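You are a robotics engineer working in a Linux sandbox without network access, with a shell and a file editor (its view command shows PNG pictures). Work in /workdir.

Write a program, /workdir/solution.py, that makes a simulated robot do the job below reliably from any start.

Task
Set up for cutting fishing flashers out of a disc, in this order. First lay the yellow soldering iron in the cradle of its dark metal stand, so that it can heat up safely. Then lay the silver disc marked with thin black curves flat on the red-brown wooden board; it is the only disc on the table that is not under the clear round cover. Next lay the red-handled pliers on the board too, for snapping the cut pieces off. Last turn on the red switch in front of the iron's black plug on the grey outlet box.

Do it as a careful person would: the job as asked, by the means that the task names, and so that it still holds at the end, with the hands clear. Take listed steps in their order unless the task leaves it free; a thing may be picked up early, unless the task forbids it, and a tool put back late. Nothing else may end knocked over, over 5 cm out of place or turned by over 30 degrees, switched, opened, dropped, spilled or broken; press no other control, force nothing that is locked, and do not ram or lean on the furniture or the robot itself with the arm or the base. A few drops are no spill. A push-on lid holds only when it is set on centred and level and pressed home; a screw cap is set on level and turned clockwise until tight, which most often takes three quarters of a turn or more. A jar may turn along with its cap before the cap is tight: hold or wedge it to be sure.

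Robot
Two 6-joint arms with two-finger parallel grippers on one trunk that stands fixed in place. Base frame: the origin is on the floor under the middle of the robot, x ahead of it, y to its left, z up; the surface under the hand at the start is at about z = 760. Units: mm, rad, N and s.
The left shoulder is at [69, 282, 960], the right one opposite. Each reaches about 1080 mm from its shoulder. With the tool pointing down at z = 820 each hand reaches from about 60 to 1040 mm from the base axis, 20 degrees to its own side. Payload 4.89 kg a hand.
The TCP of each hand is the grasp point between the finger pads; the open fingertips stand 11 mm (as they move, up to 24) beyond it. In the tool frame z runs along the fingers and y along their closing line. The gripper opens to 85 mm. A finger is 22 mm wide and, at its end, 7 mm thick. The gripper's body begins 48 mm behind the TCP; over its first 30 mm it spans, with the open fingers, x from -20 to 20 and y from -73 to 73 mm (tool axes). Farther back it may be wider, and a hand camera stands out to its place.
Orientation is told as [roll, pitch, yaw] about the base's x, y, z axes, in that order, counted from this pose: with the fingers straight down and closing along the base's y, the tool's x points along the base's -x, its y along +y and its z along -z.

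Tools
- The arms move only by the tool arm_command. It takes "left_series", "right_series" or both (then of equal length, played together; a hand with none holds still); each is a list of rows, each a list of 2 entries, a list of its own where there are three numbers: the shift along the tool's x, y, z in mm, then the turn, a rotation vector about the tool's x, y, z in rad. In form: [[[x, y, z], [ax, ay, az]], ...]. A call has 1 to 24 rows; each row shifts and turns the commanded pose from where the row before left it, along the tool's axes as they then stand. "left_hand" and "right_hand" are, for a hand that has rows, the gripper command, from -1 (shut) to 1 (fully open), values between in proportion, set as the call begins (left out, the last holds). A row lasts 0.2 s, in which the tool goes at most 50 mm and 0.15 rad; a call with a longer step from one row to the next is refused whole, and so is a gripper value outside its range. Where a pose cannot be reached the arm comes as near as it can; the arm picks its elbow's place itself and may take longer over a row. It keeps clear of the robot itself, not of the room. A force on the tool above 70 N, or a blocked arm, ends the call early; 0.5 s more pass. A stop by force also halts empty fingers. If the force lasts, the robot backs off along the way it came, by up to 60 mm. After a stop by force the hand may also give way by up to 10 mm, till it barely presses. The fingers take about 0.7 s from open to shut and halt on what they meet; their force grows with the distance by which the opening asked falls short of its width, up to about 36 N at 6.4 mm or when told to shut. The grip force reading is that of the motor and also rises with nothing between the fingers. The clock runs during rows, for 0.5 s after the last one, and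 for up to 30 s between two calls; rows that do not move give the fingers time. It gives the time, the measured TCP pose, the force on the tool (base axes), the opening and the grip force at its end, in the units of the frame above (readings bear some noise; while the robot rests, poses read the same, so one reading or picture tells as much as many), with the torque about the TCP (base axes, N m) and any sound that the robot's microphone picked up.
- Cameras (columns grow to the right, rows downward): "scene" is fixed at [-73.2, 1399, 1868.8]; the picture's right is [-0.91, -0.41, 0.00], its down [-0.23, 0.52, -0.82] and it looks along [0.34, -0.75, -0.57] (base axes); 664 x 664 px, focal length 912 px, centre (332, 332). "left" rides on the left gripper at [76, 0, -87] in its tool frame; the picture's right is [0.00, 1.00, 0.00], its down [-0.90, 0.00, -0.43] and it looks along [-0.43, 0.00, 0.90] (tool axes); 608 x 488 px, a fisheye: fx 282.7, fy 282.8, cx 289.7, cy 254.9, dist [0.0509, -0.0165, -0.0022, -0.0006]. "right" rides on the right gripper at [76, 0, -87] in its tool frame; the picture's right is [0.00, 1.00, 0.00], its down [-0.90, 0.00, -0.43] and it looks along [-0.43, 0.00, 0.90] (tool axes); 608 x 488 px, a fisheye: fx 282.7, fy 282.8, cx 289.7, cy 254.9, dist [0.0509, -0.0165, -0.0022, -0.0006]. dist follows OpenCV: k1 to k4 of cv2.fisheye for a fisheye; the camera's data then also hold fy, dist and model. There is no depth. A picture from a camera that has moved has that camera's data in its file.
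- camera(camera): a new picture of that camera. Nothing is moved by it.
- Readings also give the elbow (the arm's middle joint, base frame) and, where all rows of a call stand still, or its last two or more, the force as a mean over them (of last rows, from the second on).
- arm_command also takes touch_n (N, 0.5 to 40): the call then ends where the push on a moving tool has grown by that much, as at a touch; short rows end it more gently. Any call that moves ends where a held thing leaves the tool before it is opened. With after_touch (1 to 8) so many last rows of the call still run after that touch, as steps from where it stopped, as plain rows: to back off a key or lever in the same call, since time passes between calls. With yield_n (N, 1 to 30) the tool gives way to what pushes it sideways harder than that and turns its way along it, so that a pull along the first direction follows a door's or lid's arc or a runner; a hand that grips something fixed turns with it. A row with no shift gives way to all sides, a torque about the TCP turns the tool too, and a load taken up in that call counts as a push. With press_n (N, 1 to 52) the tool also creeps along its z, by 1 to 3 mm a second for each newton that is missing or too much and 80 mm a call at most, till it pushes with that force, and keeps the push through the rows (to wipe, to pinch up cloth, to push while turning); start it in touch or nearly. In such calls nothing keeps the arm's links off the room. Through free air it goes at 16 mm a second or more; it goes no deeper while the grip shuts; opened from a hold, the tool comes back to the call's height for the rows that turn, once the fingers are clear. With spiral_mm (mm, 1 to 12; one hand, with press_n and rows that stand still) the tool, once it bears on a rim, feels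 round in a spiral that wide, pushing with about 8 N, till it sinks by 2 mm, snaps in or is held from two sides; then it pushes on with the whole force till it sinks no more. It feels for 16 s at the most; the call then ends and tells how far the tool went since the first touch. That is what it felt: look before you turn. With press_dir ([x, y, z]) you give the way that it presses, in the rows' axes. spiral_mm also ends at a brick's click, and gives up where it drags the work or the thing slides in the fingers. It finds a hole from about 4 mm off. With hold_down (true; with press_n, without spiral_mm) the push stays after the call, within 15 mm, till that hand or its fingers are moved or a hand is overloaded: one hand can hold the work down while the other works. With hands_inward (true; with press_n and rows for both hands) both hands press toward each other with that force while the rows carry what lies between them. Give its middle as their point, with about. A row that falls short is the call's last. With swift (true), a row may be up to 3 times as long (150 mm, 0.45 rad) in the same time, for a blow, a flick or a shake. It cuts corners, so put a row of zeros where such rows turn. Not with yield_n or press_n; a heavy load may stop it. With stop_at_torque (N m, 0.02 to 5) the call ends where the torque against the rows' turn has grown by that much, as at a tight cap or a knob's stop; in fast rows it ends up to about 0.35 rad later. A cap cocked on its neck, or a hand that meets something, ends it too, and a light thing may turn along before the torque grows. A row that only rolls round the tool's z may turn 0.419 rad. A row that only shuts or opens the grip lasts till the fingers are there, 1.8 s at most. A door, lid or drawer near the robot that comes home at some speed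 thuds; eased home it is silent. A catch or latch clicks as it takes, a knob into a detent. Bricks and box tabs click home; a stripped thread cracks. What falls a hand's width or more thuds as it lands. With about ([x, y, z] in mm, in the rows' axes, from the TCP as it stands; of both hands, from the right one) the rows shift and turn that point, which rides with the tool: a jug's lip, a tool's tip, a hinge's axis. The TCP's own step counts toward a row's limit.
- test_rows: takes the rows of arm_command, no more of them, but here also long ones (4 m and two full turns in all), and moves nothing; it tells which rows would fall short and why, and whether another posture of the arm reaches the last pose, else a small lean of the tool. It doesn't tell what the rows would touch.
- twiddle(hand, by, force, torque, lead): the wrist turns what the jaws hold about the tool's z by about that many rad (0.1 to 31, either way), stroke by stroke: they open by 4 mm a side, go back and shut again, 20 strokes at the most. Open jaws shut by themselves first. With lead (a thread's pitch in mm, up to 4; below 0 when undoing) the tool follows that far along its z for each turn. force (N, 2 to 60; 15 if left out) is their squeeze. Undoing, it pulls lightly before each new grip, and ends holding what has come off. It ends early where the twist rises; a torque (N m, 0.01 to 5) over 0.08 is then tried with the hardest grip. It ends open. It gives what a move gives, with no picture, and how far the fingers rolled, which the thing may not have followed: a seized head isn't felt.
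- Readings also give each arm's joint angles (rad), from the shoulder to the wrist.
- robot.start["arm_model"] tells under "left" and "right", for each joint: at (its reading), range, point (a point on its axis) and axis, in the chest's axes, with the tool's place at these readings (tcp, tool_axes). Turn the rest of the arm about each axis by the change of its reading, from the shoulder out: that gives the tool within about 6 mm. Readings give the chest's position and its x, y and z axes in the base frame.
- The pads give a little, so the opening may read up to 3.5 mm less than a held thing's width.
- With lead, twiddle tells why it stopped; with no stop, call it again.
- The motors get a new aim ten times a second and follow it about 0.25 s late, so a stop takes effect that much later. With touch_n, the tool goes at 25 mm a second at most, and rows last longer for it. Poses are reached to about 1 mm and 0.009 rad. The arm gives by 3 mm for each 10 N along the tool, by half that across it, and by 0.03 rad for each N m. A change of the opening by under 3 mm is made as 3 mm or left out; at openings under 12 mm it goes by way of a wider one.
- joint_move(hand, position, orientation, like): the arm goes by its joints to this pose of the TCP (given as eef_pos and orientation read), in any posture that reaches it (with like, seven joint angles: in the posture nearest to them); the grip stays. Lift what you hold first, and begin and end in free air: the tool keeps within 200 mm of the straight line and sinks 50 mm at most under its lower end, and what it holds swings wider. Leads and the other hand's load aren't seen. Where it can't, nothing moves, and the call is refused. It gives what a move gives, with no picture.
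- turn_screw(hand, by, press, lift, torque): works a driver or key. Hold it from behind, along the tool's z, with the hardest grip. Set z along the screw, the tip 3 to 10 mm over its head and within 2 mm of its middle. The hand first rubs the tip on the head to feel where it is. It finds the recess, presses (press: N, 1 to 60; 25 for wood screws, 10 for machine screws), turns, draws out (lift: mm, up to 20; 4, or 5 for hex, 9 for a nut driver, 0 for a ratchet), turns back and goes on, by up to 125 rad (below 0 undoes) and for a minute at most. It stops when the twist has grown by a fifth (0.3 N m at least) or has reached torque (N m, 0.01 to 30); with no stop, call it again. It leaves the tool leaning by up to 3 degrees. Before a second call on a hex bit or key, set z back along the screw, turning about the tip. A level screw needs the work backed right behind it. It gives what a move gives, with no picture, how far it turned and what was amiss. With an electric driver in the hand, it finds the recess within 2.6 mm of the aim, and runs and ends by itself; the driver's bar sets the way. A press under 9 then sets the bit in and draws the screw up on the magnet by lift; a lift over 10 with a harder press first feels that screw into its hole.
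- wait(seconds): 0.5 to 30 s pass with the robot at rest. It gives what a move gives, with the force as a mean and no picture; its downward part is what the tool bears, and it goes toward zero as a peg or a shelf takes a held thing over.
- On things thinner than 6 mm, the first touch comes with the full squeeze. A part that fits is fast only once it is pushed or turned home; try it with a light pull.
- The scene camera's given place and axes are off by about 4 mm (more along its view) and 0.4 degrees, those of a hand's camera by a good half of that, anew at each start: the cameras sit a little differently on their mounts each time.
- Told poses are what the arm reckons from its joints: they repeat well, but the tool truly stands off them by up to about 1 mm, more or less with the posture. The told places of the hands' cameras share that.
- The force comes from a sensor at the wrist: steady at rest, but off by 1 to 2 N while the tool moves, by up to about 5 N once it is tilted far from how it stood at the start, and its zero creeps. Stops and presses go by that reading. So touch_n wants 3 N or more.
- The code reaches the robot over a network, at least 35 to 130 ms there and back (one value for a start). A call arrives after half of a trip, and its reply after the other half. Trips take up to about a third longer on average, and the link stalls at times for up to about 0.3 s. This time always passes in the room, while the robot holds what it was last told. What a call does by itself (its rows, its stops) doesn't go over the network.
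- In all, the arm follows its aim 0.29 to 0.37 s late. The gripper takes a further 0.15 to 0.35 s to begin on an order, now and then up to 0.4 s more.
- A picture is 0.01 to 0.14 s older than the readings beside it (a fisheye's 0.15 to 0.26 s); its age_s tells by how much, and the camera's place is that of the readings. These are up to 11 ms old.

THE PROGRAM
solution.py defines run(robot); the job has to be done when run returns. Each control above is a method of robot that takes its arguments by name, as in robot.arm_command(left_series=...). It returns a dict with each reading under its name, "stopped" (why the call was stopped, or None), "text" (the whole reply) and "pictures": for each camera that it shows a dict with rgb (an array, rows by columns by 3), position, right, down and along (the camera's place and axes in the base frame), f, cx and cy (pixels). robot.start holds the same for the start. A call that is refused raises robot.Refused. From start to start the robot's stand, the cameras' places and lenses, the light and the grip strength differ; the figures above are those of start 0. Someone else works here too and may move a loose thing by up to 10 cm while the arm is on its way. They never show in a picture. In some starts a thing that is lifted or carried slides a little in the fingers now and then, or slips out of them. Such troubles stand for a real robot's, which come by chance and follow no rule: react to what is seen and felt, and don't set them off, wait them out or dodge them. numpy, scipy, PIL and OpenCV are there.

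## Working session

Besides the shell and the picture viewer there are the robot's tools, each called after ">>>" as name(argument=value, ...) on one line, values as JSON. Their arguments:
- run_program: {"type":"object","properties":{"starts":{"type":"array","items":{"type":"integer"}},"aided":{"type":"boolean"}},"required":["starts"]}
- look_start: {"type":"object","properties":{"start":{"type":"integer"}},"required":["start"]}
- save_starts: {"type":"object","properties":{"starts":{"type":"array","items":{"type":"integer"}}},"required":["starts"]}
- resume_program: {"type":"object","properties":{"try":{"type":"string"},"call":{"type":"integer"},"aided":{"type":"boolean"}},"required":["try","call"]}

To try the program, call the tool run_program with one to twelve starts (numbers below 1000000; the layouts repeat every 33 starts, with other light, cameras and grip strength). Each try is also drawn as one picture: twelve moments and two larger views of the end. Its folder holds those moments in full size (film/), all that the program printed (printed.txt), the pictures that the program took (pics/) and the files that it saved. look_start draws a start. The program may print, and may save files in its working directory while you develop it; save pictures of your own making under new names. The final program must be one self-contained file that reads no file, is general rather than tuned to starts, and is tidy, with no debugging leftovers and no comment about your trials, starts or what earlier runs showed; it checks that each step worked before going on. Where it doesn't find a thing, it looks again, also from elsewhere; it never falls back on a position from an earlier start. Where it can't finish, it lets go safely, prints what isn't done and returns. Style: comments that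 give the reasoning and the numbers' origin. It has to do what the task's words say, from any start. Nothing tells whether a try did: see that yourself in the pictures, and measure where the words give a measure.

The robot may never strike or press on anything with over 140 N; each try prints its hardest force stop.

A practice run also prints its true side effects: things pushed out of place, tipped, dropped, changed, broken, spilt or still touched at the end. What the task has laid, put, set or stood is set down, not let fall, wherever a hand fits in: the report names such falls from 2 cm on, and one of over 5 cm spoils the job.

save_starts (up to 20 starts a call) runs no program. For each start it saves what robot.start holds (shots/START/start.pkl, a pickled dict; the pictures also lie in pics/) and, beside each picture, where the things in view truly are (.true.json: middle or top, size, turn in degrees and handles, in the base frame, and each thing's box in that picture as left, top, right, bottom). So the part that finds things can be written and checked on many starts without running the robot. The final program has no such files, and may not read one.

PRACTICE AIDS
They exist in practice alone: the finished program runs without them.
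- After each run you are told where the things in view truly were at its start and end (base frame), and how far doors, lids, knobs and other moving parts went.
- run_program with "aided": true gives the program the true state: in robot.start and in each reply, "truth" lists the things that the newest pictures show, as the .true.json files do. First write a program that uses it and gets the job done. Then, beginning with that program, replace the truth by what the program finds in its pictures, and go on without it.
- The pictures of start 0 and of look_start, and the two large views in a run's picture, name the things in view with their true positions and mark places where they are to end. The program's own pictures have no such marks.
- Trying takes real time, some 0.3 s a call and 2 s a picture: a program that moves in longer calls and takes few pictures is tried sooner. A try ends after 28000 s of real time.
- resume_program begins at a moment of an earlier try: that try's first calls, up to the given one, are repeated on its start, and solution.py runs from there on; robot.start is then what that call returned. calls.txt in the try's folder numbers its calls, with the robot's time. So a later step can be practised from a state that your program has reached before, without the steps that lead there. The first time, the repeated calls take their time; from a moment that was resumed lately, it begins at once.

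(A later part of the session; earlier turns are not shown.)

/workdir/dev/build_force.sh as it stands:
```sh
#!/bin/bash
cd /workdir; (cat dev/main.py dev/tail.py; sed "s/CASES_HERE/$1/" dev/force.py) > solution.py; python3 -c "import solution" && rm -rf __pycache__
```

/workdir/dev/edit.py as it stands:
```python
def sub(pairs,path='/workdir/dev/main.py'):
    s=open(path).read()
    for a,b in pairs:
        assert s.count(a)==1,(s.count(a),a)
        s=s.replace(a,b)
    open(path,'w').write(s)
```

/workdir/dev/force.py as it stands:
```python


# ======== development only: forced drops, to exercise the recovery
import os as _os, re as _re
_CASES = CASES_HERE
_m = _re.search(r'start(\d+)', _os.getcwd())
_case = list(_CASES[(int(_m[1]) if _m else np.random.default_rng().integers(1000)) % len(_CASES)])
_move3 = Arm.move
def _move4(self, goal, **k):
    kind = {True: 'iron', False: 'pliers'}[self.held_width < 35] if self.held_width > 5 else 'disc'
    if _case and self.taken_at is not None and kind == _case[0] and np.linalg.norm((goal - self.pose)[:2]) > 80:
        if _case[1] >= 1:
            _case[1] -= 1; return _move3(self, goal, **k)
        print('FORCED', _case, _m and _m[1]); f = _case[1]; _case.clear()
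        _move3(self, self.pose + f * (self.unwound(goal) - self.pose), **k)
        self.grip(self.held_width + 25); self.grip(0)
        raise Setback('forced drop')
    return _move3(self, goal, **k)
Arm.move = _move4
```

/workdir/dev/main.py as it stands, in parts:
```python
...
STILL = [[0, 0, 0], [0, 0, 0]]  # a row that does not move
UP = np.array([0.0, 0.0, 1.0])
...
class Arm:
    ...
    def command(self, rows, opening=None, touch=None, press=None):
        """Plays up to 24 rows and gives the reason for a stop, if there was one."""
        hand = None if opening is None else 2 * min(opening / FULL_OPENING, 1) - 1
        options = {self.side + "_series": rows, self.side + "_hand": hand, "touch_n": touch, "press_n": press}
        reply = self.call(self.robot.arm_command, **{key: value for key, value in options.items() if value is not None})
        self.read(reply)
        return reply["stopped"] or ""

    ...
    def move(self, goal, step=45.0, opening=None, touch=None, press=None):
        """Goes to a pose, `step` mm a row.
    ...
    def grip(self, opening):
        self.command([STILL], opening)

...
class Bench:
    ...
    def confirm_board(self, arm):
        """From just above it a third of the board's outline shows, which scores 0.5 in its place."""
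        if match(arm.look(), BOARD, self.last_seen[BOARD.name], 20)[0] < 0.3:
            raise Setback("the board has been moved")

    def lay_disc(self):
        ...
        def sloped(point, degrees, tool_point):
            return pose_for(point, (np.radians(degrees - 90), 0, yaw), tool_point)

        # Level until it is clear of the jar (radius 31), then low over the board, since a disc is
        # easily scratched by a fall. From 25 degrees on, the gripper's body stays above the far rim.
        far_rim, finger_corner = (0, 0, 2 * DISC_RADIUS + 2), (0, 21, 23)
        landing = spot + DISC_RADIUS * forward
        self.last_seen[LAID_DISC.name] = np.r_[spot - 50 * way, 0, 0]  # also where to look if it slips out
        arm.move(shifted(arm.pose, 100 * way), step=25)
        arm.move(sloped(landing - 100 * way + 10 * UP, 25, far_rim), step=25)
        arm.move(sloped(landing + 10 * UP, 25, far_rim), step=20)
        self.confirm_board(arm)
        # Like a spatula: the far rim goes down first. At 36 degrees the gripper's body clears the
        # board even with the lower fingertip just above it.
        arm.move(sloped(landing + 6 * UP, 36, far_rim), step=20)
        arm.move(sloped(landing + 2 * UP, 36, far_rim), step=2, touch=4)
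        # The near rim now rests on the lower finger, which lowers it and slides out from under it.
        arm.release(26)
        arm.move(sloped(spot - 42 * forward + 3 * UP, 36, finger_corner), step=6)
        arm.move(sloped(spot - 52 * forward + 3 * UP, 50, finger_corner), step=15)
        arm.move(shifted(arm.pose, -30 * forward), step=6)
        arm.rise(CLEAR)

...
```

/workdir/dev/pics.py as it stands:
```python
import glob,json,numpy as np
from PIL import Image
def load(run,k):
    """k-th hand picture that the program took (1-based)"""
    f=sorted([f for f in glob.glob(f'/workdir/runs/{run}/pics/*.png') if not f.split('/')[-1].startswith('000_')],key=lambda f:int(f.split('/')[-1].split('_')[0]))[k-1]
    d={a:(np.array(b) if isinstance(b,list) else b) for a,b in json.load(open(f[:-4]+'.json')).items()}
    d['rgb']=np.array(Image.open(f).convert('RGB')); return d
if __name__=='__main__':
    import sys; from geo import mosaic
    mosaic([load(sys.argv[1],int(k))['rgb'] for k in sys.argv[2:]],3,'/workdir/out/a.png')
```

```bash
cd /workdir; for d in runs/026*; do grep -h "match wooden" $d/log.txt | tr '\n' ' '; echo; done; for d in runs/023*; do grep -h "match wooden" $d/log.txt | head -1| tr '\n' ' '; done; grep -n -B6 -A14 "grip 26" runs/026_start2/log.txt | cut -c1-190 | head -60
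```

```text
 126.8   match wooden board 0.35  202.3   match wooden board 0.69 
 133.9   match wooden board 0.44  206.5   match wooden board 0.69 
 155.9   match wooden board 0.45  337.1   match wooden board 0.53 
 156.0   match wooden board 0.45  235.4   match wooden board 0.71 
  82.2   match wooden board 0.38  157.8   match wooden board 0.69 
  76.9   match wooden board 0.63   80.8   match wooden board 0.59  316.8   match wooden board 0.74   80.7   match wooden board 0.59   80.8   match wooden board 0.57   80.2   match wooden board 0.56   80.6   match wooden board 0.55   84.3   match wooden board 0.58   80.1   match wooden board 0.61   83.0   match wooden board 0.68   80.2   match wooden board 0.62 108-  94.6   refine jar under the disc [457.7 168.5 866.5 -93.1deg] -> [457.7 168.5 874.0 -93.1deg] s=0.00
109-  96.5 L grip 0 -> 1.2 F [ 1.8 -1.6 -1.6] 
110-  98.0 L move [488.7 222.1 868.5] [-90.   0. -30.] {'step': 8} err [-0.6  0.4 -0.1] F [ 1.8 -2.1 -2.3] w 1.2 el 1.72  
111-  99.9 L move [575.2 271.6 868.4] [-90.4   0.1 -29.9] {'step': 25} err [-0.  -0.2  0.2] F [ 1.3 -2.5 -1.8] w 1.2 el 1.40  
112- 102.8 L move [641.7 313.7 833.6] [-65.   0. -15.] {'step': 25} err [0.  0.3 0.8] F [ 1.  -1.8 -1.3] w 1.2 el 1.59  
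113- 104.2 L move [693.9 343.3 833.9] [-64.9  -0.  -14.9] {'step': 20} err [-0.  -0.2 -0.4] F [ 0.4 -1.8 -1.2] w 1.2 el 1.38  
114: 105.5 L grip 26.2 -> 26.0 F [ 0.4 -2.  -1.1] 
115- 106.8 L grip 0 -> 1.2 F [ 0.4 -1.7 -1. ] 
116- 107.7 L grip 0 -> 1.2 F [ 0.3 -1.9 -1. ] 
117- 109.5 L move [693.8 343.1 921.2] [-65.1  -0.4 -14.9] {'step': 20} err [0.3 0.2 0.5] F [ 1.4 -1.1 -1.7] w 1.2 el 1.32  
118- 112.4 L move [489.7 222.1 921.7] [-89.8   0.4 -29.9] {'step': 25} err [-0.4  0.9 -0.3] F [ 1.9 -1.8 -2.5] w 1.2 el 1.71  
119- 118.8 L move [489.3 223.  848.2] [-89.7   0.6 -29.9] {'step': 3, 'touch': 4} err [ 0.1 -0.3  1. ] F [ 1.9 -1.9 -1.8] w 1.2 el 1.72  
120: 120.4 L grip 26.2 -> 26.0 F [ 1.5 -1.9 -1.5] 
121- 122.1 L move [519.3 274.7 849.5] [-89.7   0.6 -29.9] {'step': 15} err [-0.3  0.5  0. ] F [ 1.3 -2.1 -1.5] w 26.0 el 1.61  
122- 123.6 L move [519.  275.2 920. ] [-89.7   0.6 -29.9] {'step': 25} err [-0.1  0.   0. ] F [ 1.8 -2.1 -2. ] w 26.0 el 1.60  
123- 127.5 L move [728.1 289.4 935. ] [0. 0. 0.] {'opening': 85.0} err [ 0.5 -0.5  0.2] F [-0.3  0.4 -0.3] w 84.9 el 1.47  
124- 127.5 L PICTURE 19 w 84.9
125- 127.5   refine marked disc at the board [672.1 289.4 772.0 0.0deg] -> [672.1 289.4 772.0 0.0deg] s=0.00
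126- 127.5   search marked disc at the board 130 [540.7 283.0 773.0 0.0deg] s=0.28
127- 129.6 L move [ 698.7  246.7 1126.5] [  0.  -14.3 -15.2] {'opening': 85.0} err [ 0.2 -0.3 -0.1] F [ 0.7 -0.6  0.3] w 84.9 el 1.42  
128- 129.6 L PICTURE 20 w 84.9
129- 129.6   search wooden board 130 [745.8 233.7 772.0 89.9deg] s=0.95
130- 131.9 L move [728.1 289.4 935. ] [0. 0. 0.] {'opening': 85.0} err [ 0.   0.4 -0.1] F [ 0.6  0.3 -0.4] w 84.9 el 1.46  
131- 131.9 L PICTURE 21 w 84.9
132- 131.9   refine marked disc at the board [672.1 289.4 772.0 0.0deg] -> [672.1 289.4 772.0 0.0deg] s=0.00
133- 131.9   search marked disc at the board 130 [542.3 276.9 775.5 0.0deg] s=0.27
134- 134.4 L move [ 513.6  168.5 1011.5] [0. 0. 0.] {'opening': 85.0} err [ 0.1 -0.2 -0.3] F [ 0.5  0.3 -0.4] w 84.9 el 1.84  
--
160- 154.1 L move [642.4 312.5 833.6] [-65.   0. -15.] {'step': 25} err [0.7 0.1 0. ] F [ 1.  -2.1 -0.8] w 1.2 el 1.58  
161- 155.9 L move [729.  362.6 833.6] [-65.   0. -15.] {'step': 20} err [-0.2 -0.3  0.1] F [ 1.  -1.8 -1.2] w 1.2 el 1.22  
162- 155.9 L PICTURE 25 w 1.2
163- 155.9   match wooden board 0.45
164- 157.8 L move [725.9 351.1 849.7] [-54.   0. -15.] {'step': 20} err [-0.4  0.2  0.6] F [ 0.6 -1.3 -1.3] w 1.2 el 1.33  
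165- 159.1 L move [725.9 351.1 845.7] [-54.   0. -15.] {'step': 2, 'touch': 4} err [-0.2  0.3  0.4] F [ 0.6 -1.3 -1.4] w 1.2 el 1.33  
166: 160.3 L grip 26 -> 26.0 F [ 0.4 -1.3 -1. ] 
167- 162.6 L move [728.4 360.3 805.5] [-54.   0. -15.] {'step': 6} err [ 0.6 -0.5  0.1] F [ 0.9 -1.2 -0.4] w 26.0 el 1.33  
168- 164.7 L move [729.  362.7 806.1] [-40.   0. -15.] {'step': 15} err [0.6 0.5 0.7] F [ 0.8 -1.  -1. ] w 26.0 el 1.43  
169- 166.6 L move [737.4 392.2 806.8] [-40.3   0.  -15.1] {'step': 6} err [ 0.   0.  -0.6] F [ 0.4 -1.1 -0.7] w 26.0 el 1.38  
170- 168.0 L move [737.4 392.2 920. ] [-40.3   0.  -15.1] {} err [-0.5 -0.4  0.3] F [ 0.3 -0.8 -0.9] w 26.0 el 1.29  
171- 170.4 L move [728.6 288.7 935. ] [0. 0. 0.] {'opening': 85.0} err [-0.3 -0.3  0. ] F [0.4 0.6 0. ] w 85.2 el 1.47  
172- 170.4 L PICTURE 26 w 85.2
173- 170.4   refine marked disc at the board [672.6 288.7 772.0 0.0deg] -> [705.4 288.3 786.7 0.0deg] s=0.18
174- 170.4   search marked disc at the board 130 [712.6 305.6 775.8 0.0deg] s=1.00
175- 172.5 L move [ 698.8  246.5 1126.5] [  0.  -14.3 -15.2] {'opening': 85.0} err [0.7 0.  0.1] F [ 0.8 -0.2  0.3] w 85.2 el 1.42  
176- 172.5 L PICTURE 27 w 85.2
177- 172.5   search wooden board 130 [745.8 233.4 772.0 90.0deg] s=0.95
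178- 175.5 L move [ 420.  480. 1050.] [0. 0. 0.] {'opening': 85.0} err [ 0.3  0.6 -1.3] F [ 0.8 -0.2 -0.3] w 85.2 el 2.09  
179- 178.1 R move [ 711.8 -270.  1129.8] [  0.  -11.5   0. ] {'opening': 85.0} err [-0.3  1.  -0.2] F [-0.1 -0.7 -0.4] w 85.2 el 1.34  
180- 178.1 R PICTURE 28 w 85.2
```

```bash
cd /workdir && python3 - <<'E'
import sys; sys.path.insert(0,'dev')
from edit import sub
sub([
('''        self.confirm_board(arm)
        # Like a spatula: the far rim goes down first. At 36 degrees the gripper's body clears the
        # board even with the lower fingertip just above it.
        arm.move(sloped(landing + 6 * UP, 36, far_rim), step=20)
''','''        # Like a spatula: the far rim goes down first. At 36 degrees the gripper's body clears the
        # board even with the lower fingertip just above it.
        arm.move(sloped(landing + 10 * UP, 36, far_rim), step=20)
        self.confirm_board(arm)
'''),
])
sub([("> 80:", "> (60 if kind == 'disc' else 80):"),
("self.grip(self.held_width + 25); self.grip(0)","self.grip(self.held_width + (25 if kind != 'disc' else 80)); self.command([STILL] * 3); self.grip(0)")],'/workdir/dev/force.py')
E
dev/build_force.sh "[('disc',0.12),('disc',1.35),('disc',1.6),('disc',1.95),('disc',2.5)]"
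```

```text
(no output)
```

>>> run_program(starts=[0,1,2,3,4])

```text
start 0: the program ran to its end; ended at 264 s after 147 calls; force stops 0; side effects: none; picture: runs/027_start0/film.png
truly, at the start (base frame, mm): soldering iron middle [712.0, 103.0, 782.0], turned -90.0 degrees; iron stand cradle top [500.0, -10.0, 784.0], turned -90.0 degrees; marked disc middle [410.0, 270.0, 847.0], turned -90.0 degrees; teak board middle [700.0, 335.0, 766.0], turned -90.0 degrees; pliers middle [623.0, -393.0, 768.0], turned -72.0 degrees; first outlet switch middle [751.0, -247.0, 802.0], turned to -14.0 degrees (shut -14.0, open 14.0); brass wool middle [605.0, -215.0, 785.0], turned -70.0 degrees; tip cleaner pot middle [605.0, -215.0, 779.0], turned -70.0 degrees; iron stand middle [500.0, 0.0, 787.0], turned -90.0 degrees; second outlet switch middle [751.0, -350.0, 802.0], turned to -14.0 degrees (shut -14.0, open 14.0); fume fan switch middle [960.0, 270.0, 916.0], turned to -14.0 degrees (shut -14.0, open 14.0); bead jar lid middle [410.0, 270.0, 839.0], turned -90.0 degrees; dusty carbon filter middle [919.0, 310.0, 854.0], turned -90.0 degrees; soldering iron plug middle [825.0, -247.0, 827.0], turned -90.0 degrees; fishing line spool middle [966.0, 420.0, 1300.0], turned -71.0 degrees; fume fan plug middle [825.0, -350.0, 827.0], turned -90.0 degrees
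truly, at the end (base frame, mm): soldering iron middle [500.0, -15.0, 801.0], turned -90.0 degrees; iron stand cradle top [500.0, -10.0, 784.0], turned -90.0 degrees; marked disc middle [668.0, 410.0, 773.0], turned -75.0 degrees; teak board middle [700.0, 335.0, 766.0], turned -90.0 degrees; pliers middle [648.0, 246.0, 780.0], turned -135.0 degrees; bead jar lid middle [410.0, 270.0, 839.0], turned -90.0 degrees; bead jar middle [410.0, 270.0, 801.0], turned -90.0 degrees; steel dish middle [615.0, 650.0, 771.0], turned -87.0 degrees; pierced flasher leaf middle [616.0, 650.0, 765.0], turned -85.0 degrees; third outlet switch middle [751.0, -453.0, 802.0], turned to -14.0 degrees (shut -14.0, open 14.0); brass wool middle [605.0, -215.0, 785.0], turned -71.0 degrees; tip cleaner pot middle [605.0, -215.0, 779.0], turned -70.0 degrees; red scrap tray middle [420.0, 800.0, 771.0], turned -90.0 degrees; second outlet switch middle [751.0, -350.0, 802.0], turned to -14.0 degrees (shut -14.0, open 14.0)
truly, parts that move: first outlet switch turns from -14 (shut) to 14 (open) degrees: -14 at the start, -14 to 14 on the way, 14 at the end; second outlet switch turns from -14 (shut) to 14 (open) degrees: -14 at the start, -14 to -14 on the way, -14 at the end; fume fan switch turns from -14 (shut) to 14 (open) degrees: -14 at the start, -14 to -14 on the way, -14 at the end; third outlet switch turns from -14 (shut) to 14 (open) degrees: -14 at the start, -14 to -14 on the way, -14 at the end
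FORCED ['disc', 0.12] 0
Setback while trying to lay the disc on the board: forced drop.
All done.

start 1: the program ran to its end; ended at 232 s after 124 calls; force stops 0; side effects: none; picture: runs/027_start1/film.png
truly, at the start (base frame, mm): soldering iron middle [662.0, 103.0, 782.0], turned -90.0 degrees; iron stand cradle top [450.0, -10.0, 784.0], turned -90.0 degrees; marked disc middle [360.0, 270.0, 847.0], turned -90.0 degrees; teak board middle [650.0, 335.0, 766.0], turned -90.0 degrees; pliers middle [573.0, -393.0, 768.0], turned -72.0 degrees; first outlet switch middle [701.0, -247.0, 802.0], turned to -14.0 degrees (shut -14.0, open 14.0); brass wool middle [555.0, -215.0, 785.0], turned -70.0 degrees; tip cleaner pot middle [555.0, -215.0, 779.0], turned -70.0 degrees; bead jar lid middle [360.0, 270.0, 839.0], turned -90.0 degrees; second outlet switch middle [701.0, -350.0, 802.0], turned to -14.0 degrees (shut -14.0, open 14.0); soldering iron plug middle [775.0, -247.0, 827.0], turned -90.0 degrees; fume fan plug middle [775.0, -350.0, 827.0], turned -90.0 degrees; bead jar middle [360.0, 270.0, 801.0], turned -90.0 degrees; third outlet switch middle [701.0, -453.0, 802.0], turned to -14.0 degrees (shut -14.0, open 14.0); iron stand middle [450.0, 0.0, 787.0], turned -90.0 degrees; dusty carbon filter middle [869.0, 310.0, 854.0], turned -90.0 degrees
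truly, at the end (base frame, mm): soldering iron middle [450.0, -18.0, 801.0], turned -90.0 degrees; iron stand cradle top [450.0, -10.0, 784.0], turned -90.0 degrees; marked disc middle [597.0, 405.0, 773.0], turned -89.0 degrees; teak board middle [658.0, 340.0, 766.0], turned -92.0 degrees; pliers middle [599.0, 248.0, 780.0], turned -138.0 degrees; first outlet switch middle [703.0, -247.0, 802.0], turned to 14.0 degrees (shut -14.0, open 14.0); bead jar lid middle [360.0, 270.0, 839.0], turned -90.0 degrees; bead jar middle [360.0, 270.0, 801.0], turned -90.0 degrees; steel dish middle [565.0, 650.0, 771.0], turned -87.0 degrees; pierced flasher leaf middle [566.0, 650.0, 765.0], turned -85.0 degrees; third outlet switch middle [701.0, -453.0, 802.0], turned to -14.0 degrees (shut -14.0, open 14.0); second outlet switch middle [701.0, -350.0, 802.0], turned to -14.0 degrees (shut -14.0, open 14.0); brass wool middle [556.0, -215.0, 785.0], turned -71.0 degrees; tip cleaner pot middle [555.0, -215.0, 779.0], turned -70.0 degrees; spindle cover middle [715.0, 635.0, 788.0], turned -90.0 degrees; red scrap tray middle [370.0, 800.0, 771.0], turned -90.0 degrees
truly, parts that move: first outlet switch turns from -14 (shut) to 14 (open) degrees: -14 at the start, -14 to 14 on the way, 14 at the end; second outlet switch turns from -14 (shut) to 14 (open) degrees: -14 at the start, -14 to -14 on the way, -14 at the end; third outlet switch turns from -14 (shut) to 14 (open) degrees: -14 at the start, -14 to -14 on the way, -14 at the end; fume fan switch turns from -14 (shut) to 14 (open) degrees: -14 at the start, -14 to -14 on the way, -14 at the end
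FORCED ['disc', 0.3500000000000001] 1
Setback while trying to lay the disc on the board: forced drop.
All done.

start 2: the program ran to its end; ended at 514 s after 291 calls; force stops 0; side effects: none; picture: runs/027_start2/film.png
truly, at the start (base frame, mm): soldering iron middle [762.0, 3.0, 782.0], turned -90.0 degrees; iron stand cradle top [550.0, -110.0, 784.0], turned -90.0 degrees; marked disc middle [460.0, 170.0, 847.0], turned -90.0 degrees; teak board middle [750.0, 235.0, 766.0], turned -90.0 degrees; pliers middle [673.0, -493.0, 768.0], turned -72.0 degrees; first outlet switch middle [801.0, -347.0, 802.0], turned to -14.0 degrees (shut -14.0, open 14.0); bead jar lid middle [460.0, 170.0, 839.0], turned -90.0 degrees; bead jar middle [460.0, 170.0, 801.0], turned -90.0 degrees; brass wool middle [655.0, -315.0, 785.0], turned -70.0 degrees; second outlet switch middle [801.0, -450.0, 802.0], turned to -14.0 degrees (shut -14.0, open 14.0); tip cleaner pot middle [655.0, -315.0, 779.0], turned -70.0 degrees; soldering iron plug middle [875.0, -347.0, 827.0], turned -90.0 degrees; fume fan plug middle [875.0, -450.0, 827.0], turned -90.0 degrees; third outlet switch middle [801.0, -553.0, 802.0], turned to -14.0 degrees (shut -14.0, open 14.0); iron stand middle [550.0, -100.0, 787.0], turned -90.0 degrees; soldering iron cord middle [943.0, -212.0, 784.0]
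truly, at the end (base frame, mm): soldering iron middle [554.0, -118.0, 800.0], turned -89.0 degrees; iron stand cradle top [554.0, -110.0, 784.0], turned -89.0 degrees; marked disc middle [697.0, 301.0, 773.0], turned -81.0 degrees; teak board middle [754.0, 237.0, 766.0], turned -91.0 degrees; pliers middle [699.0, 150.0, 780.0], turned 37.0 degrees; first outlet switch middle [803.0, -347.0, 802.0], turned to 14.0 degrees (shut -14.0, open 14.0); red scrap tray middle [470.0, 700.0, 771.0], turned -90.0 degrees; bead jar lid middle [460.0, 170.0, 839.0], turned -90.0 degrees; steel dish middle [665.0, 550.0, 771.0], turned -87.0 degrees; pierced flasher leaf middle [666.0, 550.0, 765.0], turned -85.0 degrees; brass wool middle [655.0, -315.0, 785.0], turned -70.0 degrees; tip cleaner pot middle [655.0, -315.0, 779.0], turned -70.0 degrees; bead jar middle [460.0, 170.0, 801.0], turned -90.0 degrees; rough flasher leaf middle [665.0, 684.0, 761.0], turned -70.0 degrees
truly, parts that move: first outlet switch turns from -14 (shut) to 14 (open) degrees: -14 at the start, -14 to 14 on the way, 14 at the end; second outlet switch turns from -14 (shut) to 14 (open) degrees: -14 at the start, -14 to -14 on the way, -14 at the end; third outlet switch turns from -14 (shut) to 14 (open) degrees: -14 at the start, -14 to -14 on the way, -14 at the end; fume fan switch turns from -14 (shut) to 14 (open) degrees: -14 at the start, -14 to -14 on the way, -14 at the end
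FORCED ['disc', 0.6000000000000001] 2
Setback while trying to lay the disc on the board: forced drop.
Setback while trying to lay the pliers on the board: it slipped out of the fingers.
Setback while trying to lay the pliers on the board: the pliers could not be gripped.
All done.

start 3: the program ran to its end; ended at 262 s after 185 calls; force stops 0; side effects: bead jar was pushed out of place; marked disc was let fall 5 cm into its place; picture: runs/027_start3/film.png
truly, at the start (base frame, mm): soldering iron middle [812.0, 53.0, 782.0], turned -90.0 degrees; iron stand cradle top [600.0, -60.0, 784.0], turned -90.0 degrees; marked disc middle [510.0, 220.0, 847.0], turned -90.0 degrees; teak board middle [800.0, 285.0, 766.0], turned -90.0 degrees; pliers middle [723.0, -443.0, 768.0], turned -72.0 degrees; first outlet switch middle [851.0, -297.0, 802.0], turned to -14.0 degrees (shut -14.0, open 14.0); bead jar lid middle [510.0, 220.0, 839.0], turned -90.0 degrees; bead jar middle [510.0, 220.0, 801.0], turned -90.0 degrees; brass wool middle [705.0, -265.0, 785.0], turned -70.0 degrees; tip cleaner pot middle [705.0, -265.0, 779.0], turned -70.0 degrees; second outlet switch middle [851.0, -400.0, 802.0], turned to -14.0 degrees (shut -14.0, open 14.0); soldering iron plug middle [925.0, -297.0, 827.0], turned -90.0 degrees; fume fan plug middle [925.0, -400.0, 827.0], turned -90.0 degrees; third outlet switch middle [851.0, -503.0, 802.0], turned to -14.0 degrees (shut -14.0, open 14.0); iron stand middle [600.0, -50.0, 787.0], turned -90.0 degrees
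truly, at the end (base frame, mm): soldering iron middle [600.0, -66.0, 801.0], turned -90.0 degrees; iron stand cradle top [600.0, -60.0, 784.0], turned -90.0 degrees; marked disc middle [439.0, 82.0, 761.0], turned 37.0 degrees; teak board middle [800.0, 285.0, 766.0], turned -90.0 degrees; pliers middle [723.0, -443.0, 768.0], turned -72.0 degrees; first outlet switch middle [851.0, -297.0, 802.0], turned to -14.0 degrees (shut -14.0, open 14.0); bead jar lid middle [570.0, 329.0, 839.0], turned -101.0 degrees; bead jar middle [570.0, 329.0, 801.0], turned -101.0 degrees; steel dish middle [715.0, 600.0, 771.0], turned -87.0 degrees; pierced flasher leaf middle [716.0, 600.0, 765.0], turned -85.0 degrees; brass wool middle [705.0, -265.0, 785.0], turned -70.0 degrees
truly, parts that move: first outlet switch turns from -14 (shut) to 14 (open) degrees: -14 at the start, -14 to -14 on the way, -14 at the end; second outlet switch turns from -14 (shut) to 14 (open) degrees: -14 at the start, -14 to -14 on the way, -14 at the end; third outlet switch turns from -14 (shut) to 14 (open) degrees: -14 at the start, -14 to -14 on the way, -14 at the end; fume fan switch turns from -14 (shut) to 14 (open) degrees: -14 at the start, -14 to -14 on the way, -14 at the end; tackle box lid turns from 0 (shut) to 104 (open) degrees: -0 at the start, -0 to -0 on the way, -0 at the end; left tackle box latch turns from 0 (shut) to 80 (open) degrees: -0 at the start, -0 to -0 on the way, -0 at the end; right tackle box latch turns from 0 (shut) to 80 (open) degrees: -0 at the start, -0 to -0 on the way, -0 at the end
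FORCED ['disc', 0.95] 3
Setback while trying to lay the disc on the board: forced drop.
Setback while trying to lay the disc on the board: the fingers missed the disc.
Setback while trying to lay the disc on the board: the marked disc could not be found.
Setback while trying to lay the disc on the board: the marked disc could not be found.
Setback while trying to lay the disc on the board: the marked disc could not be found.
Setback while trying to lay the disc on the board: the marked disc could not be found.
Not done: lay the disc on the board; lay the pliers on the board; turn on the iron's switch.

start 4: the program ran to its end; ended at 297 s after 204 calls; force stops 0; side effects: disc was dropped, not set down; disc doesn't lie flat; marked disc was let fall 20 cm into its place; picture: runs/027_start4/film.png
truly, at the start (base frame, mm): soldering iron middle [762.0, 53.0, 782.0], turned -90.0 degrees; iron stand cradle top [550.0, -60.0, 784.0], turned -90.0 degrees; marked disc middle [460.0, 220.0, 847.0], turned -90.0 degrees; teak board middle [750.0, 285.0, 766.0], turned -90.0 degrees; pliers middle [673.0, -443.0, 768.0], turned -72.0 degrees; first outlet switch middle [801.0, -297.0, 802.0], turned to -14.0 degrees (shut -14.0, open 14.0); brass wool middle [655.0, -265.0, 785.0], turned -70.0 degrees; tip cleaner pot middle [655.0, -265.0, 779.0], turned -70.0 degrees; bead jar lid middle [460.0, 220.0, 839.0], turned -90.0 degrees; second outlet switch middle [801.0, -400.0, 802.0], turned to -14.0 degrees (shut -14.0, open 14.0); bead jar middle [460.0, 220.0, 801.0], turned -90.0 degrees; soldering iron plug middle [875.0, -297.0, 827.0], turned -90.0 degrees; fume fan plug middle [875.0, -400.0, 827.0], turned -90.0 degrees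; third outlet switch middle [801.0, -503.0, 802.0], turned to -14.0 degrees (shut -14.0, open 14.0); iron stand middle [550.0, -50.0, 787.0], turned -90.0 degrees; dusty carbon filter middle [969.0, 260.0, 854.0], turned -90.0 degrees
truly, at the end (base frame, mm): soldering iron middle [550.0, -68.0, 801.0], turned -90.0 degrees; iron stand cradle top [550.0, -60.0, 784.0], turned -90.0 degrees; marked disc middle [565.0, 312.0, 768.0], turned 38.0 degrees; teak board middle [750.0, 285.0, 766.0], turned -90.0 degrees; pliers middle [673.0, -443.0, 768.0], turned -72.0 degrees; first outlet switch middle [801.0, -297.0, 802.0], turned to -14.0 degrees (shut -14.0, open 14.0); bead jar lid middle [457.0, 217.0, 839.0], turned -90.0 degrees; bead jar middle [457.0, 217.0, 801.0], turned -90.0 degrees; steel dish middle [665.0, 600.0, 771.0], turned -87.0 degrees; red scrap tray middle [470.0, 750.0, 771.0], turned -90.0 degrees; pierced flasher leaf middle [666.0, 600.0, 765.0], turned -85.0 degrees; brass wool middle [655.0, -265.0, 785.0], turned -70.0 degrees; tip cleaner pot middle [655.0, -265.0, 779.0], turned -70.0 degrees
truly, parts that move: first outlet switch turns from -14 (shut) to 14 (open) degrees: -14 at the start, -14 to -14 on the way, -14 at the end; second outlet switch turns from -14 (shut) to 14 (open) degrees: -14 at the start, -14 to -14 on the way, -14 at the end; third outlet switch turns from -14 (shut) to 14 (open) degrees: -14 at the start, -14 to -14 on the way, -14 at the end; fume fan switch turns from -14 (shut) to 14 (open) degrees: -14 at the start, -14 to -14 on the way, -14 at the end; right tackle box latch turns from 0 (shut) to 80 (open) degrees: -0 at the start, -0 to -0 on the way, -0 at the end; backup case lid turns from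 0 (shut) to 175 (open) degrees: -0 at the start, -0 to -0 on the way, -0 at the end; tackle box lid turns from 0 (shut) to 104 (open) degrees: -0 at the start, -0 to -0 on the way, -0 at the end
FORCED ['disc', 0.5] 4
Setback while trying to lay the disc on the board: forced drop.
Setback while trying to lay the disc on the board: the fingers missed the disc.
Setback while trying to lay the disc on the board: the marked disc could not be found.
Setback while trying to lay the disc on the board: the marked disc could not be found.
Setback while trying to lay the disc on the board: the marked disc could not be found.
Setback while trying to lay the disc on the board: the marked disc could not be found.
Not done: lay the disc on the board; lay the pliers on the board; turn on the iron's switch.
```

```bash
cd /workdir && for s in 3 4; do echo == $s; grep -A32 "grip 81" runs/027_start$s/log.txt | grep -v "refine jar" | cut -c1-190; done; for d in runs/027*; do grep -h "match wooden" $d/log.txt | tr '\n' ' '; echo; done
```

```text
== 3
  85.1 L grip 81.2 -> 81.9 F [0.4 1.4 2.1] 
  88.5 L grip 0 -> 1.2 F [1.1 1.1 1.8] 
  89.4 L grip 0 -> 1.2 F [0.8 1.7 2. ] 
  91.3 L move [690.6 360.5 922.2] [-66.1  -0.3 -15.7] {'step': 20} err [ 0.2 -0.2  0.3] F [1.3 1.2 2. ] w 1.2 el 1.29  
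  94.0 L move [539.5 270.4 922.5] [-90.   -0.3 -30. ] {'step': 25} err [0.1 0.4 0.4] F [1.6 1.2 1.8] w 1.2 el 1.52  
 100.4 L move [539.6 270.8 849.2] [-90.   -0.2 -30. ] {'step': 3, 'touch': 4} err [ 0.1 -0.2  0.7] F [-0.1  1.7  1.9] w 1.2 el 1.53  
 101.9 L grip 26.2 -> 26.0 F [0.7 1.9 2.4] 
 103.8 L move [569.7 322.6 849.8] [-90.   -0.2 -30. ] {'step': 15} err [0.1 0.  0.2] F [0.9 1.3 1.7] w 26.0 el 1.40  
 105.3 L move [569.8 322.6 920. ] [-89.9  -0.2 -29.9] {'step': 25} err [-0.3  0.   0. ] F [1.4 1.5 1.7] w 26.0 el 1.39  
 109.5 L move [734.  337.7 956.5] [  0.  -14.3  -7. ] {'opening': 85.0} err [ 1.3 -0.5  0.1] F [-1.1  1.   0.8] w 85.2 el 1.67  
 109.5 L PICTURE 14 w 85.2
 109.5   refine marked disc at the board [724.6 338.8 772.0 0.0deg] -> [724.6 338.8 772.0 0.0deg] s=0.00
 109.5   search marked disc at the board 130 [591.4 326.3 768.5 0.0deg] s=0.23
 111.5 L move [ 749.3  291.9 1126.5] [  0.  -14.3 -10.5] {'opening': 85.0} err [-0.3 -0.6 -0. ] F [-0.6  1.1  0.7] w 85.2 el 1.30  
 111.5 L PICTURE 15 w 85.2
 111.5   search wooden board 130 [797.0 283.5 772.0 89.5deg] s=0.99
 113.5 L move [734.  337.7 956.5] [  0.  -14.3  -7. ] {'opening': 85.0} err [-0.8 -0.2 -0.3] F [-0.4  1.   0.7] w 85.2 el 1.68  
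 113.5 L PICTURE 16 w 85.2
 113.5   refine marked disc at the board [724.6 338.8 772.0 0.0deg] -> [724.6 338.8 772.0 0.0deg] s=0.00
 113.5   search marked disc at the board 130 [594.7 301.1 762.9 0.0deg] s=0.20
 115.7 L move [ 565.2  217.4 1011.3] [0. 0. 0.] {'opening': 85.0} err [ 1.2 -0.8  0.2] F [-0.1  0.8 -0.1] w 85.2 el 1.76  
 115.7 L PICTURE 17 w 85.2
 115.7   search marked disc 130 [500.9 204.4 851.4 0.0deg] s=0.63
 118.2 L move [ 560.9  308.3 1001.4] [  0.   0. -30.] {'opening': 36} err [-0.3  0.2  0. ] F [0.  0.4 0.7] w 36.4 el 1.87  
 121.7 L move [560.9 308.3 951.4] [-90.   0. -30.] {} err [0.6 0.6 0.4] F [1.  1.8 2.4] w 36.4 el 1.41  
 123.6 L move [560.9 308.3 854.4] [-90.   0. -30.] {'step': 20, 'touch': None} err [-0.9 -0.6  0.1] F [0.5 0.9 2.5] w 36.4 el 1.44  
 123.6 L PICTURE 18 w 36.4
== 4
  86.0 L grip 81.1 -> 81.3 F [-2.6  0.2 -1.1] 
  89.0 L grip 0 -> 1.1 F [-2.6  0.1 -1.1] 
  89.9 L grip 0 -> 1.1 F [-2.4  0.1 -1.1] 
  91.8 L move [690.3 386.9 919.6] [-65.    0.2 -15. ] {'step': 20} err [-0.2  0.2  0.1] F [-2.5  0.1 -1.4] w 1.1 el 1.28  
  94.8 L move [492.8 273.2 919.7] [-90.3  -0.1 -29.8] {'step': 25} err [-1.1  1.2 -0.4] F [-2.2  0.1 -2.6] w 1.1 el 1.69  
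 101.2 L move [491.7 274.4 846.6] [-90.1  -0.3 -29.9] {'step': 3, 'touch': 4} err [ 0.8 -0.7  0.5] F [-2.9 -0.4 -2. ] w 1.1 el 1.70  
 102.5 L grip 26.1 -> 25.9 F [-3.   0.1 -2.4] 
 104.4 L move [522.2 325.7 847. ] [-90.1  -0.2 -29.8] {'step': 15} err [-0.4  0.3 -0.7] F [-2.6 -0.1 -2.3] w 25.9 el 1.57  
 105.9 L move [521.8 326.  920. ] [-90.1  -0.2 -29.8] {'step': 25} err [ 0.3 -0.4  0.6] F [-2.8  0.1 -2.8] w 25.9 el 1.56  
 109.9 L move [732.6 338.6 935. ] [0. 0. 0.] {'opening': 85.0} err [ 0.2 -0.5  0. ] F [-0.2 -0.2  0.3] w 85.3 el 1.48  
 109.9 L PICTURE 14 w 85.3
 109.9   refine marked disc at the board [676.6 338.6 772.0 0.0deg] -> [676.6 338.6 772.0 0.0deg] s=0.00
 109.9   search marked disc at the board 130 [546.1 299.9 773.7 0.0deg] s=0.24
 112.1 L move [ 702.4  292.3 1126.5] [  0.  -14.3 -11.3] {'opening': 85.0} err [ 0.3  0.2 -0.6] F [ 0.5 -0.4  0.6] w 85.3 el 1.45  
 112.1 L PICTURE 15 w 85.3
 112.1   search wooden board 130 [750.0 282.6 772.0 89.9deg] s=0.96
 114.5 L move [732.6 338.6 935. ] [0. 0. 0.] {'opening': 85.0} err [ 0.   0.1 -0.6] F [0.3 0.  0.8] w 85.3 el 1.48  
 114.5 L PICTURE 16 w 85.3
 114.5   refine marked disc at the board [676.6 338.6 772.0 0.0deg] -> [676.6 338.6 772.0 0.0deg] s=0.00
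 114.5   search marked disc at the board 130 [547.1 285.5 777.2 0.0deg] s=0.24
 116.9 L move [ 517.5  219.2 1009. ] [0. 0. 0.] {'opening': 85.0} err [-0.8 -0.9 -0.4] F [ 0.3 -0.1  0.2] w 85.3 el 1.89  
 116.9 L PICTURE 17 w 85.3
 116.9   search marked disc 130 [452.6 204.3 843.8 0.0deg] s=0.57
 119.2 L move [512.6 308.2 993.8] [  0.   0. -30.] {'opening': 36} err [0.9 0.1 0.5] F [-0.4 -0.6  0.6] w 36.5 el 2.00  
 122.5 L move [512.6 308.2 943.8] [-90.   0. -30.] {} err [-0.1  0.9 -0.2] F [-2.9  0.1 -2.5] w 36.5 el 1.59  
 124.4 L move [512.6 308.2 846.8] [-90.   0. -30.] {'step': 20, 'touch': None} err [-0.4  0.1 -0.3] F [-3.1  0.2 -2.1] w 36.5 el 1.61  
 124.4 L PICTURE 18 w 36.5
 133.6   match wooden board 0.49  207.4   match wooden board 0.68 
 178.1   match wooden board 0.69 
 460.9   match wooden board 0.52 
```

View /workdir/runs/027_start3/film.png

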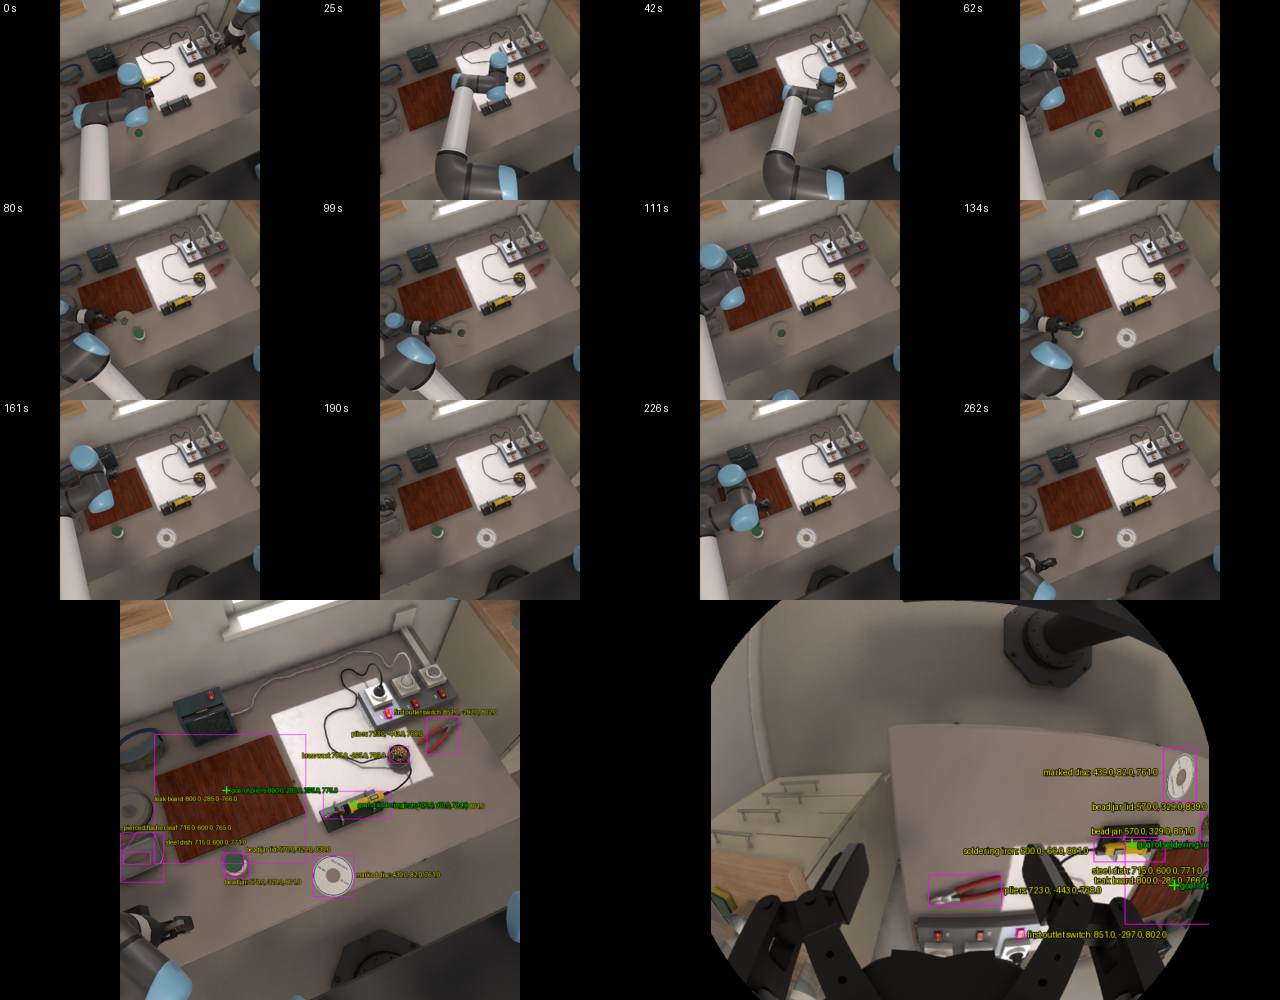

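```bash
cd /workdir && for s in 3 4; do echo == $s; grep -A26 "PICTURE 18" runs/027_start$s/log.txt | cut -c1-190; done; python3 dev/pics.py 027_start3 17 18 19
```

```text
== 3
 123.6 L PICTURE 18 w 36.4
 123.6   refine jar under the disc [500.9 204.4 833.4 -99.7deg] -> [511.8 225.2 847.2 -99.7deg] s=0.86
 123.6   refine jar under the disc [500.9 204.4 839.4 -99.7deg] -> [511.8 225.0 847.2 -99.7deg] s=0.86
 123.6   refine jar under the disc [500.9 204.4 845.4 -99.7deg] -> [511.8 225.2 847.2 -99.7deg] s=0.86
 123.6   refine jar under the disc [500.9 204.4 851.4 -99.7deg] -> [511.8 225.0 847.2 -99.7deg] s=0.86
 123.6   refine jar under the disc [500.9 204.4 857.4 -99.7deg] -> [497.1 210.6 869.9 -99.7deg] s=0.00
 123.6   refine jar under the disc [500.9 204.4 863.4 -99.7deg] -> [500.9 204.4 870.9 -99.7deg] s=0.00
 123.6   refine jar under the disc [500.9 204.4 869.4 -99.7deg] -> [500.9 204.4 869.4 -99.7deg] s=0.00
 127.3 L move [531.9 258.1 852.2] [-90.   0. -30.] {'step': 5, 'touch': 5} err [-0.6 -0.5  0. ] F [1.6 2.  2.3] w 36.4 el 1.57  
 127.3 L PICTURE 19 w 36.4
 127.3   refine jar under the disc [500.9 204.4 831.2 -92.9deg] -> [509.1 224.4 848.1 -92.9deg] s=0.92
 127.3   refine jar under the disc [500.9 204.4 837.2 -92.9deg] -> [509.1 224.4 848.1 -92.9deg] s=0.92
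 127.3   refine jar under the disc [500.9 204.4 843.2 -92.9deg] -> [509.1 224.4 848.1 -92.9deg] s=0.92
 127.3   refine jar under the disc [500.9 204.4 849.2 -92.9deg] -> [509.1 224.3 848.0 -92.9deg] s=0.92
 127.3   refine jar under the disc [500.9 204.4 855.2 -92.9deg] -> [509.1 224.3 848.0 -92.9deg] s=0.92
 127.3   refine jar under the disc [500.9 204.4 861.2 -92.9deg] -> [497.1 210.6 873.7 -92.9deg] s=0.00
 127.3   refine jar under the disc [500.9 204.4 867.2 -92.9deg] -> [500.9 204.4 874.7 -92.9deg] s=0.00
 129.6 L grip 0 -> 0.0 F [1.4 2.3 2.6] 
 131.1 L grip 36 -> 36.0 F [1.  1.5 1.4] 
 132.8 L move [561.3 309.7 852.1] [-89.9   0.1 -30. ] {'step': 15} err [ 0.3  0.3 -0.1] F [0.7 0.7 1.6] w 36.0 el 1.44  
 134.3 L move [561.6 310.  920. ] [-89.9   0.1 -30. ] {'step': 25} err [-0.1  0.2 -0.5] F [0.5 2.  1.6] w 36.0 el 1.43  
 138.4 L move [734.  337.7 956.5] [  0.  -14.3  -7. ] {'opening': 85.0} err [-0.2 -0.3  1. ] F [-0.8  0.7  0.6] w 85.2 el 1.68  
 138.4 L PICTURE 20 w 85.2
 138.4   refine marked disc at the board [724.6 338.8 772.0 0.0deg] -> [724.6 338.8 772.0 0.0deg] s=0.00
 138.4   search marked disc at the board 130 [590.6 390.7 788.1 0.0deg] s=0.28
 140.4 L move [ 749.1  292.4 1126.5] [  0.  -14.3 -10.5] {'opening': 85.0} err [ 0.8 -0.5 -0.3] F [-0.7  0.9  0.6] w 85.2 el 1.29  
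 140.4 L PICTURE 21 w 85.2
== 4
 124.4 L PICTURE 18 w 36.5
 124.4   refine jar under the disc [452.6 204.3 825.8 -100.1deg] -> [459.2 219.7 846.1 -100.1deg] s=0.84
 124.4   refine jar under the disc [452.6 204.3 831.8 -100.1deg] -> [459.3 220.1 846.2 -100.1deg] s=0.84
 124.4   refine jar under the disc [452.6 204.3 837.8 -100.1deg] -> [459.3 220.2 846.2 -100.1deg] s=0.84
 124.4   refine jar under the disc [452.6 204.3 843.8 -100.1deg] -> [459.2 219.9 846.2 -100.1deg] s=0.84
 124.4   refine jar under the disc [452.6 204.3 849.8 -100.1deg] -> [459.2 219.7 846.1 -100.1deg] s=0.84
 124.4   refine jar under the disc [452.6 204.3 855.8 -100.1deg] -> [459.3 219.9 846.2 -100.1deg] s=0.84
 124.4   refine jar under the disc [452.6 204.3 861.8 -100.1deg] -> [452.6 204.3 869.3 -100.1deg] s=0.00
 128.4 L move [483.6 258.  849.2] [-90.   0. -30.] {'step': 5, 'touch': 5} err [-0.3  0.1  0.2] F [-3.   0.6 -2.9] w 36.5 el 1.73  
 128.4 L PICTURE 19 w 36.5
 128.4   refine jar under the disc [452.6 204.3 828.2 -93.4deg] -> [458.0 217.3 845.0 -93.4deg] s=0.89
 128.4   refine jar under the disc [452.6 204.3 834.2 -93.4deg] -> [458.1 217.0 845.0 -93.4deg] s=0.89
 128.4   refine jar under the disc [452.6 204.3 840.2 -93.4deg] -> [458.0 216.7 845.0 -93.4deg] s=0.89
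 128.4   refine jar under the disc [452.6 204.3 846.2 -93.4deg] -> [457.6 214.0 844.6 -93.4deg] s=0.88
 128.4   refine jar under the disc [452.6 204.3 852.2 -93.4deg] -> [458.0 216.7 845.0 -93.4deg] s=0.89
 128.4   refine jar under the disc [452.6 204.3 858.2 -93.4deg] -> [448.9 210.6 870.7 -93.4deg] s=0.00
 128.4   refine jar under the disc [452.6 204.3 864.2 -93.4deg] -> [452.6 204.3 871.7 -93.4deg] s=0.00
 130.3 L grip 0 -> 0.0 F [-2.8  0.8 -3.1] 
 131.8 L grip 36 -> 35.9 F [-3.   0.6 -3. ] 
 133.8 L move [513.3 310.2 849.2] [-90.1   0.  -30. ] {'step': 15} err [ 0.1  0.1 -0. ] F [-3.4 -0.1 -2.3] w 35.9 el 1.61  
 135.3 L move [513.4 310.3 920. ] [-90.1   0.  -30. ] {'step': 25} err [-0.2 -0.4 -0.5] F [-3.1  0.1 -3.3] w 35.9 el 1.60  
 139.2 L move [732.6 338.6 935. ] [0. 0. 0.] {'opening': 85.0} err [ 0.3 -0.1 -0.1] F [-0.6 -0.4  0.3] w 84.8 el 1.48 thud 
 139.2 L PICTURE 20 w 84.8
 139.2   refine marked disc at the board [676.6 338.6 772.0 0.0deg] -> [677.1 342.1 764.9 0.0deg] s=0.01
 139.2   search marked disc at the board 130 [565.4 304.2 774.8 0.0deg] s=0.22
 141.6 L move [ 702.2  292.2 1126.5] [  0.  -14.3 -11.3] {'opening': 85.0} err [-0.4 -0.6  0.6] F [ 0.4 -0.5  0.7] w 84.8 el 1.45  
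 141.6 L PICTURE 21 w 84.8
```

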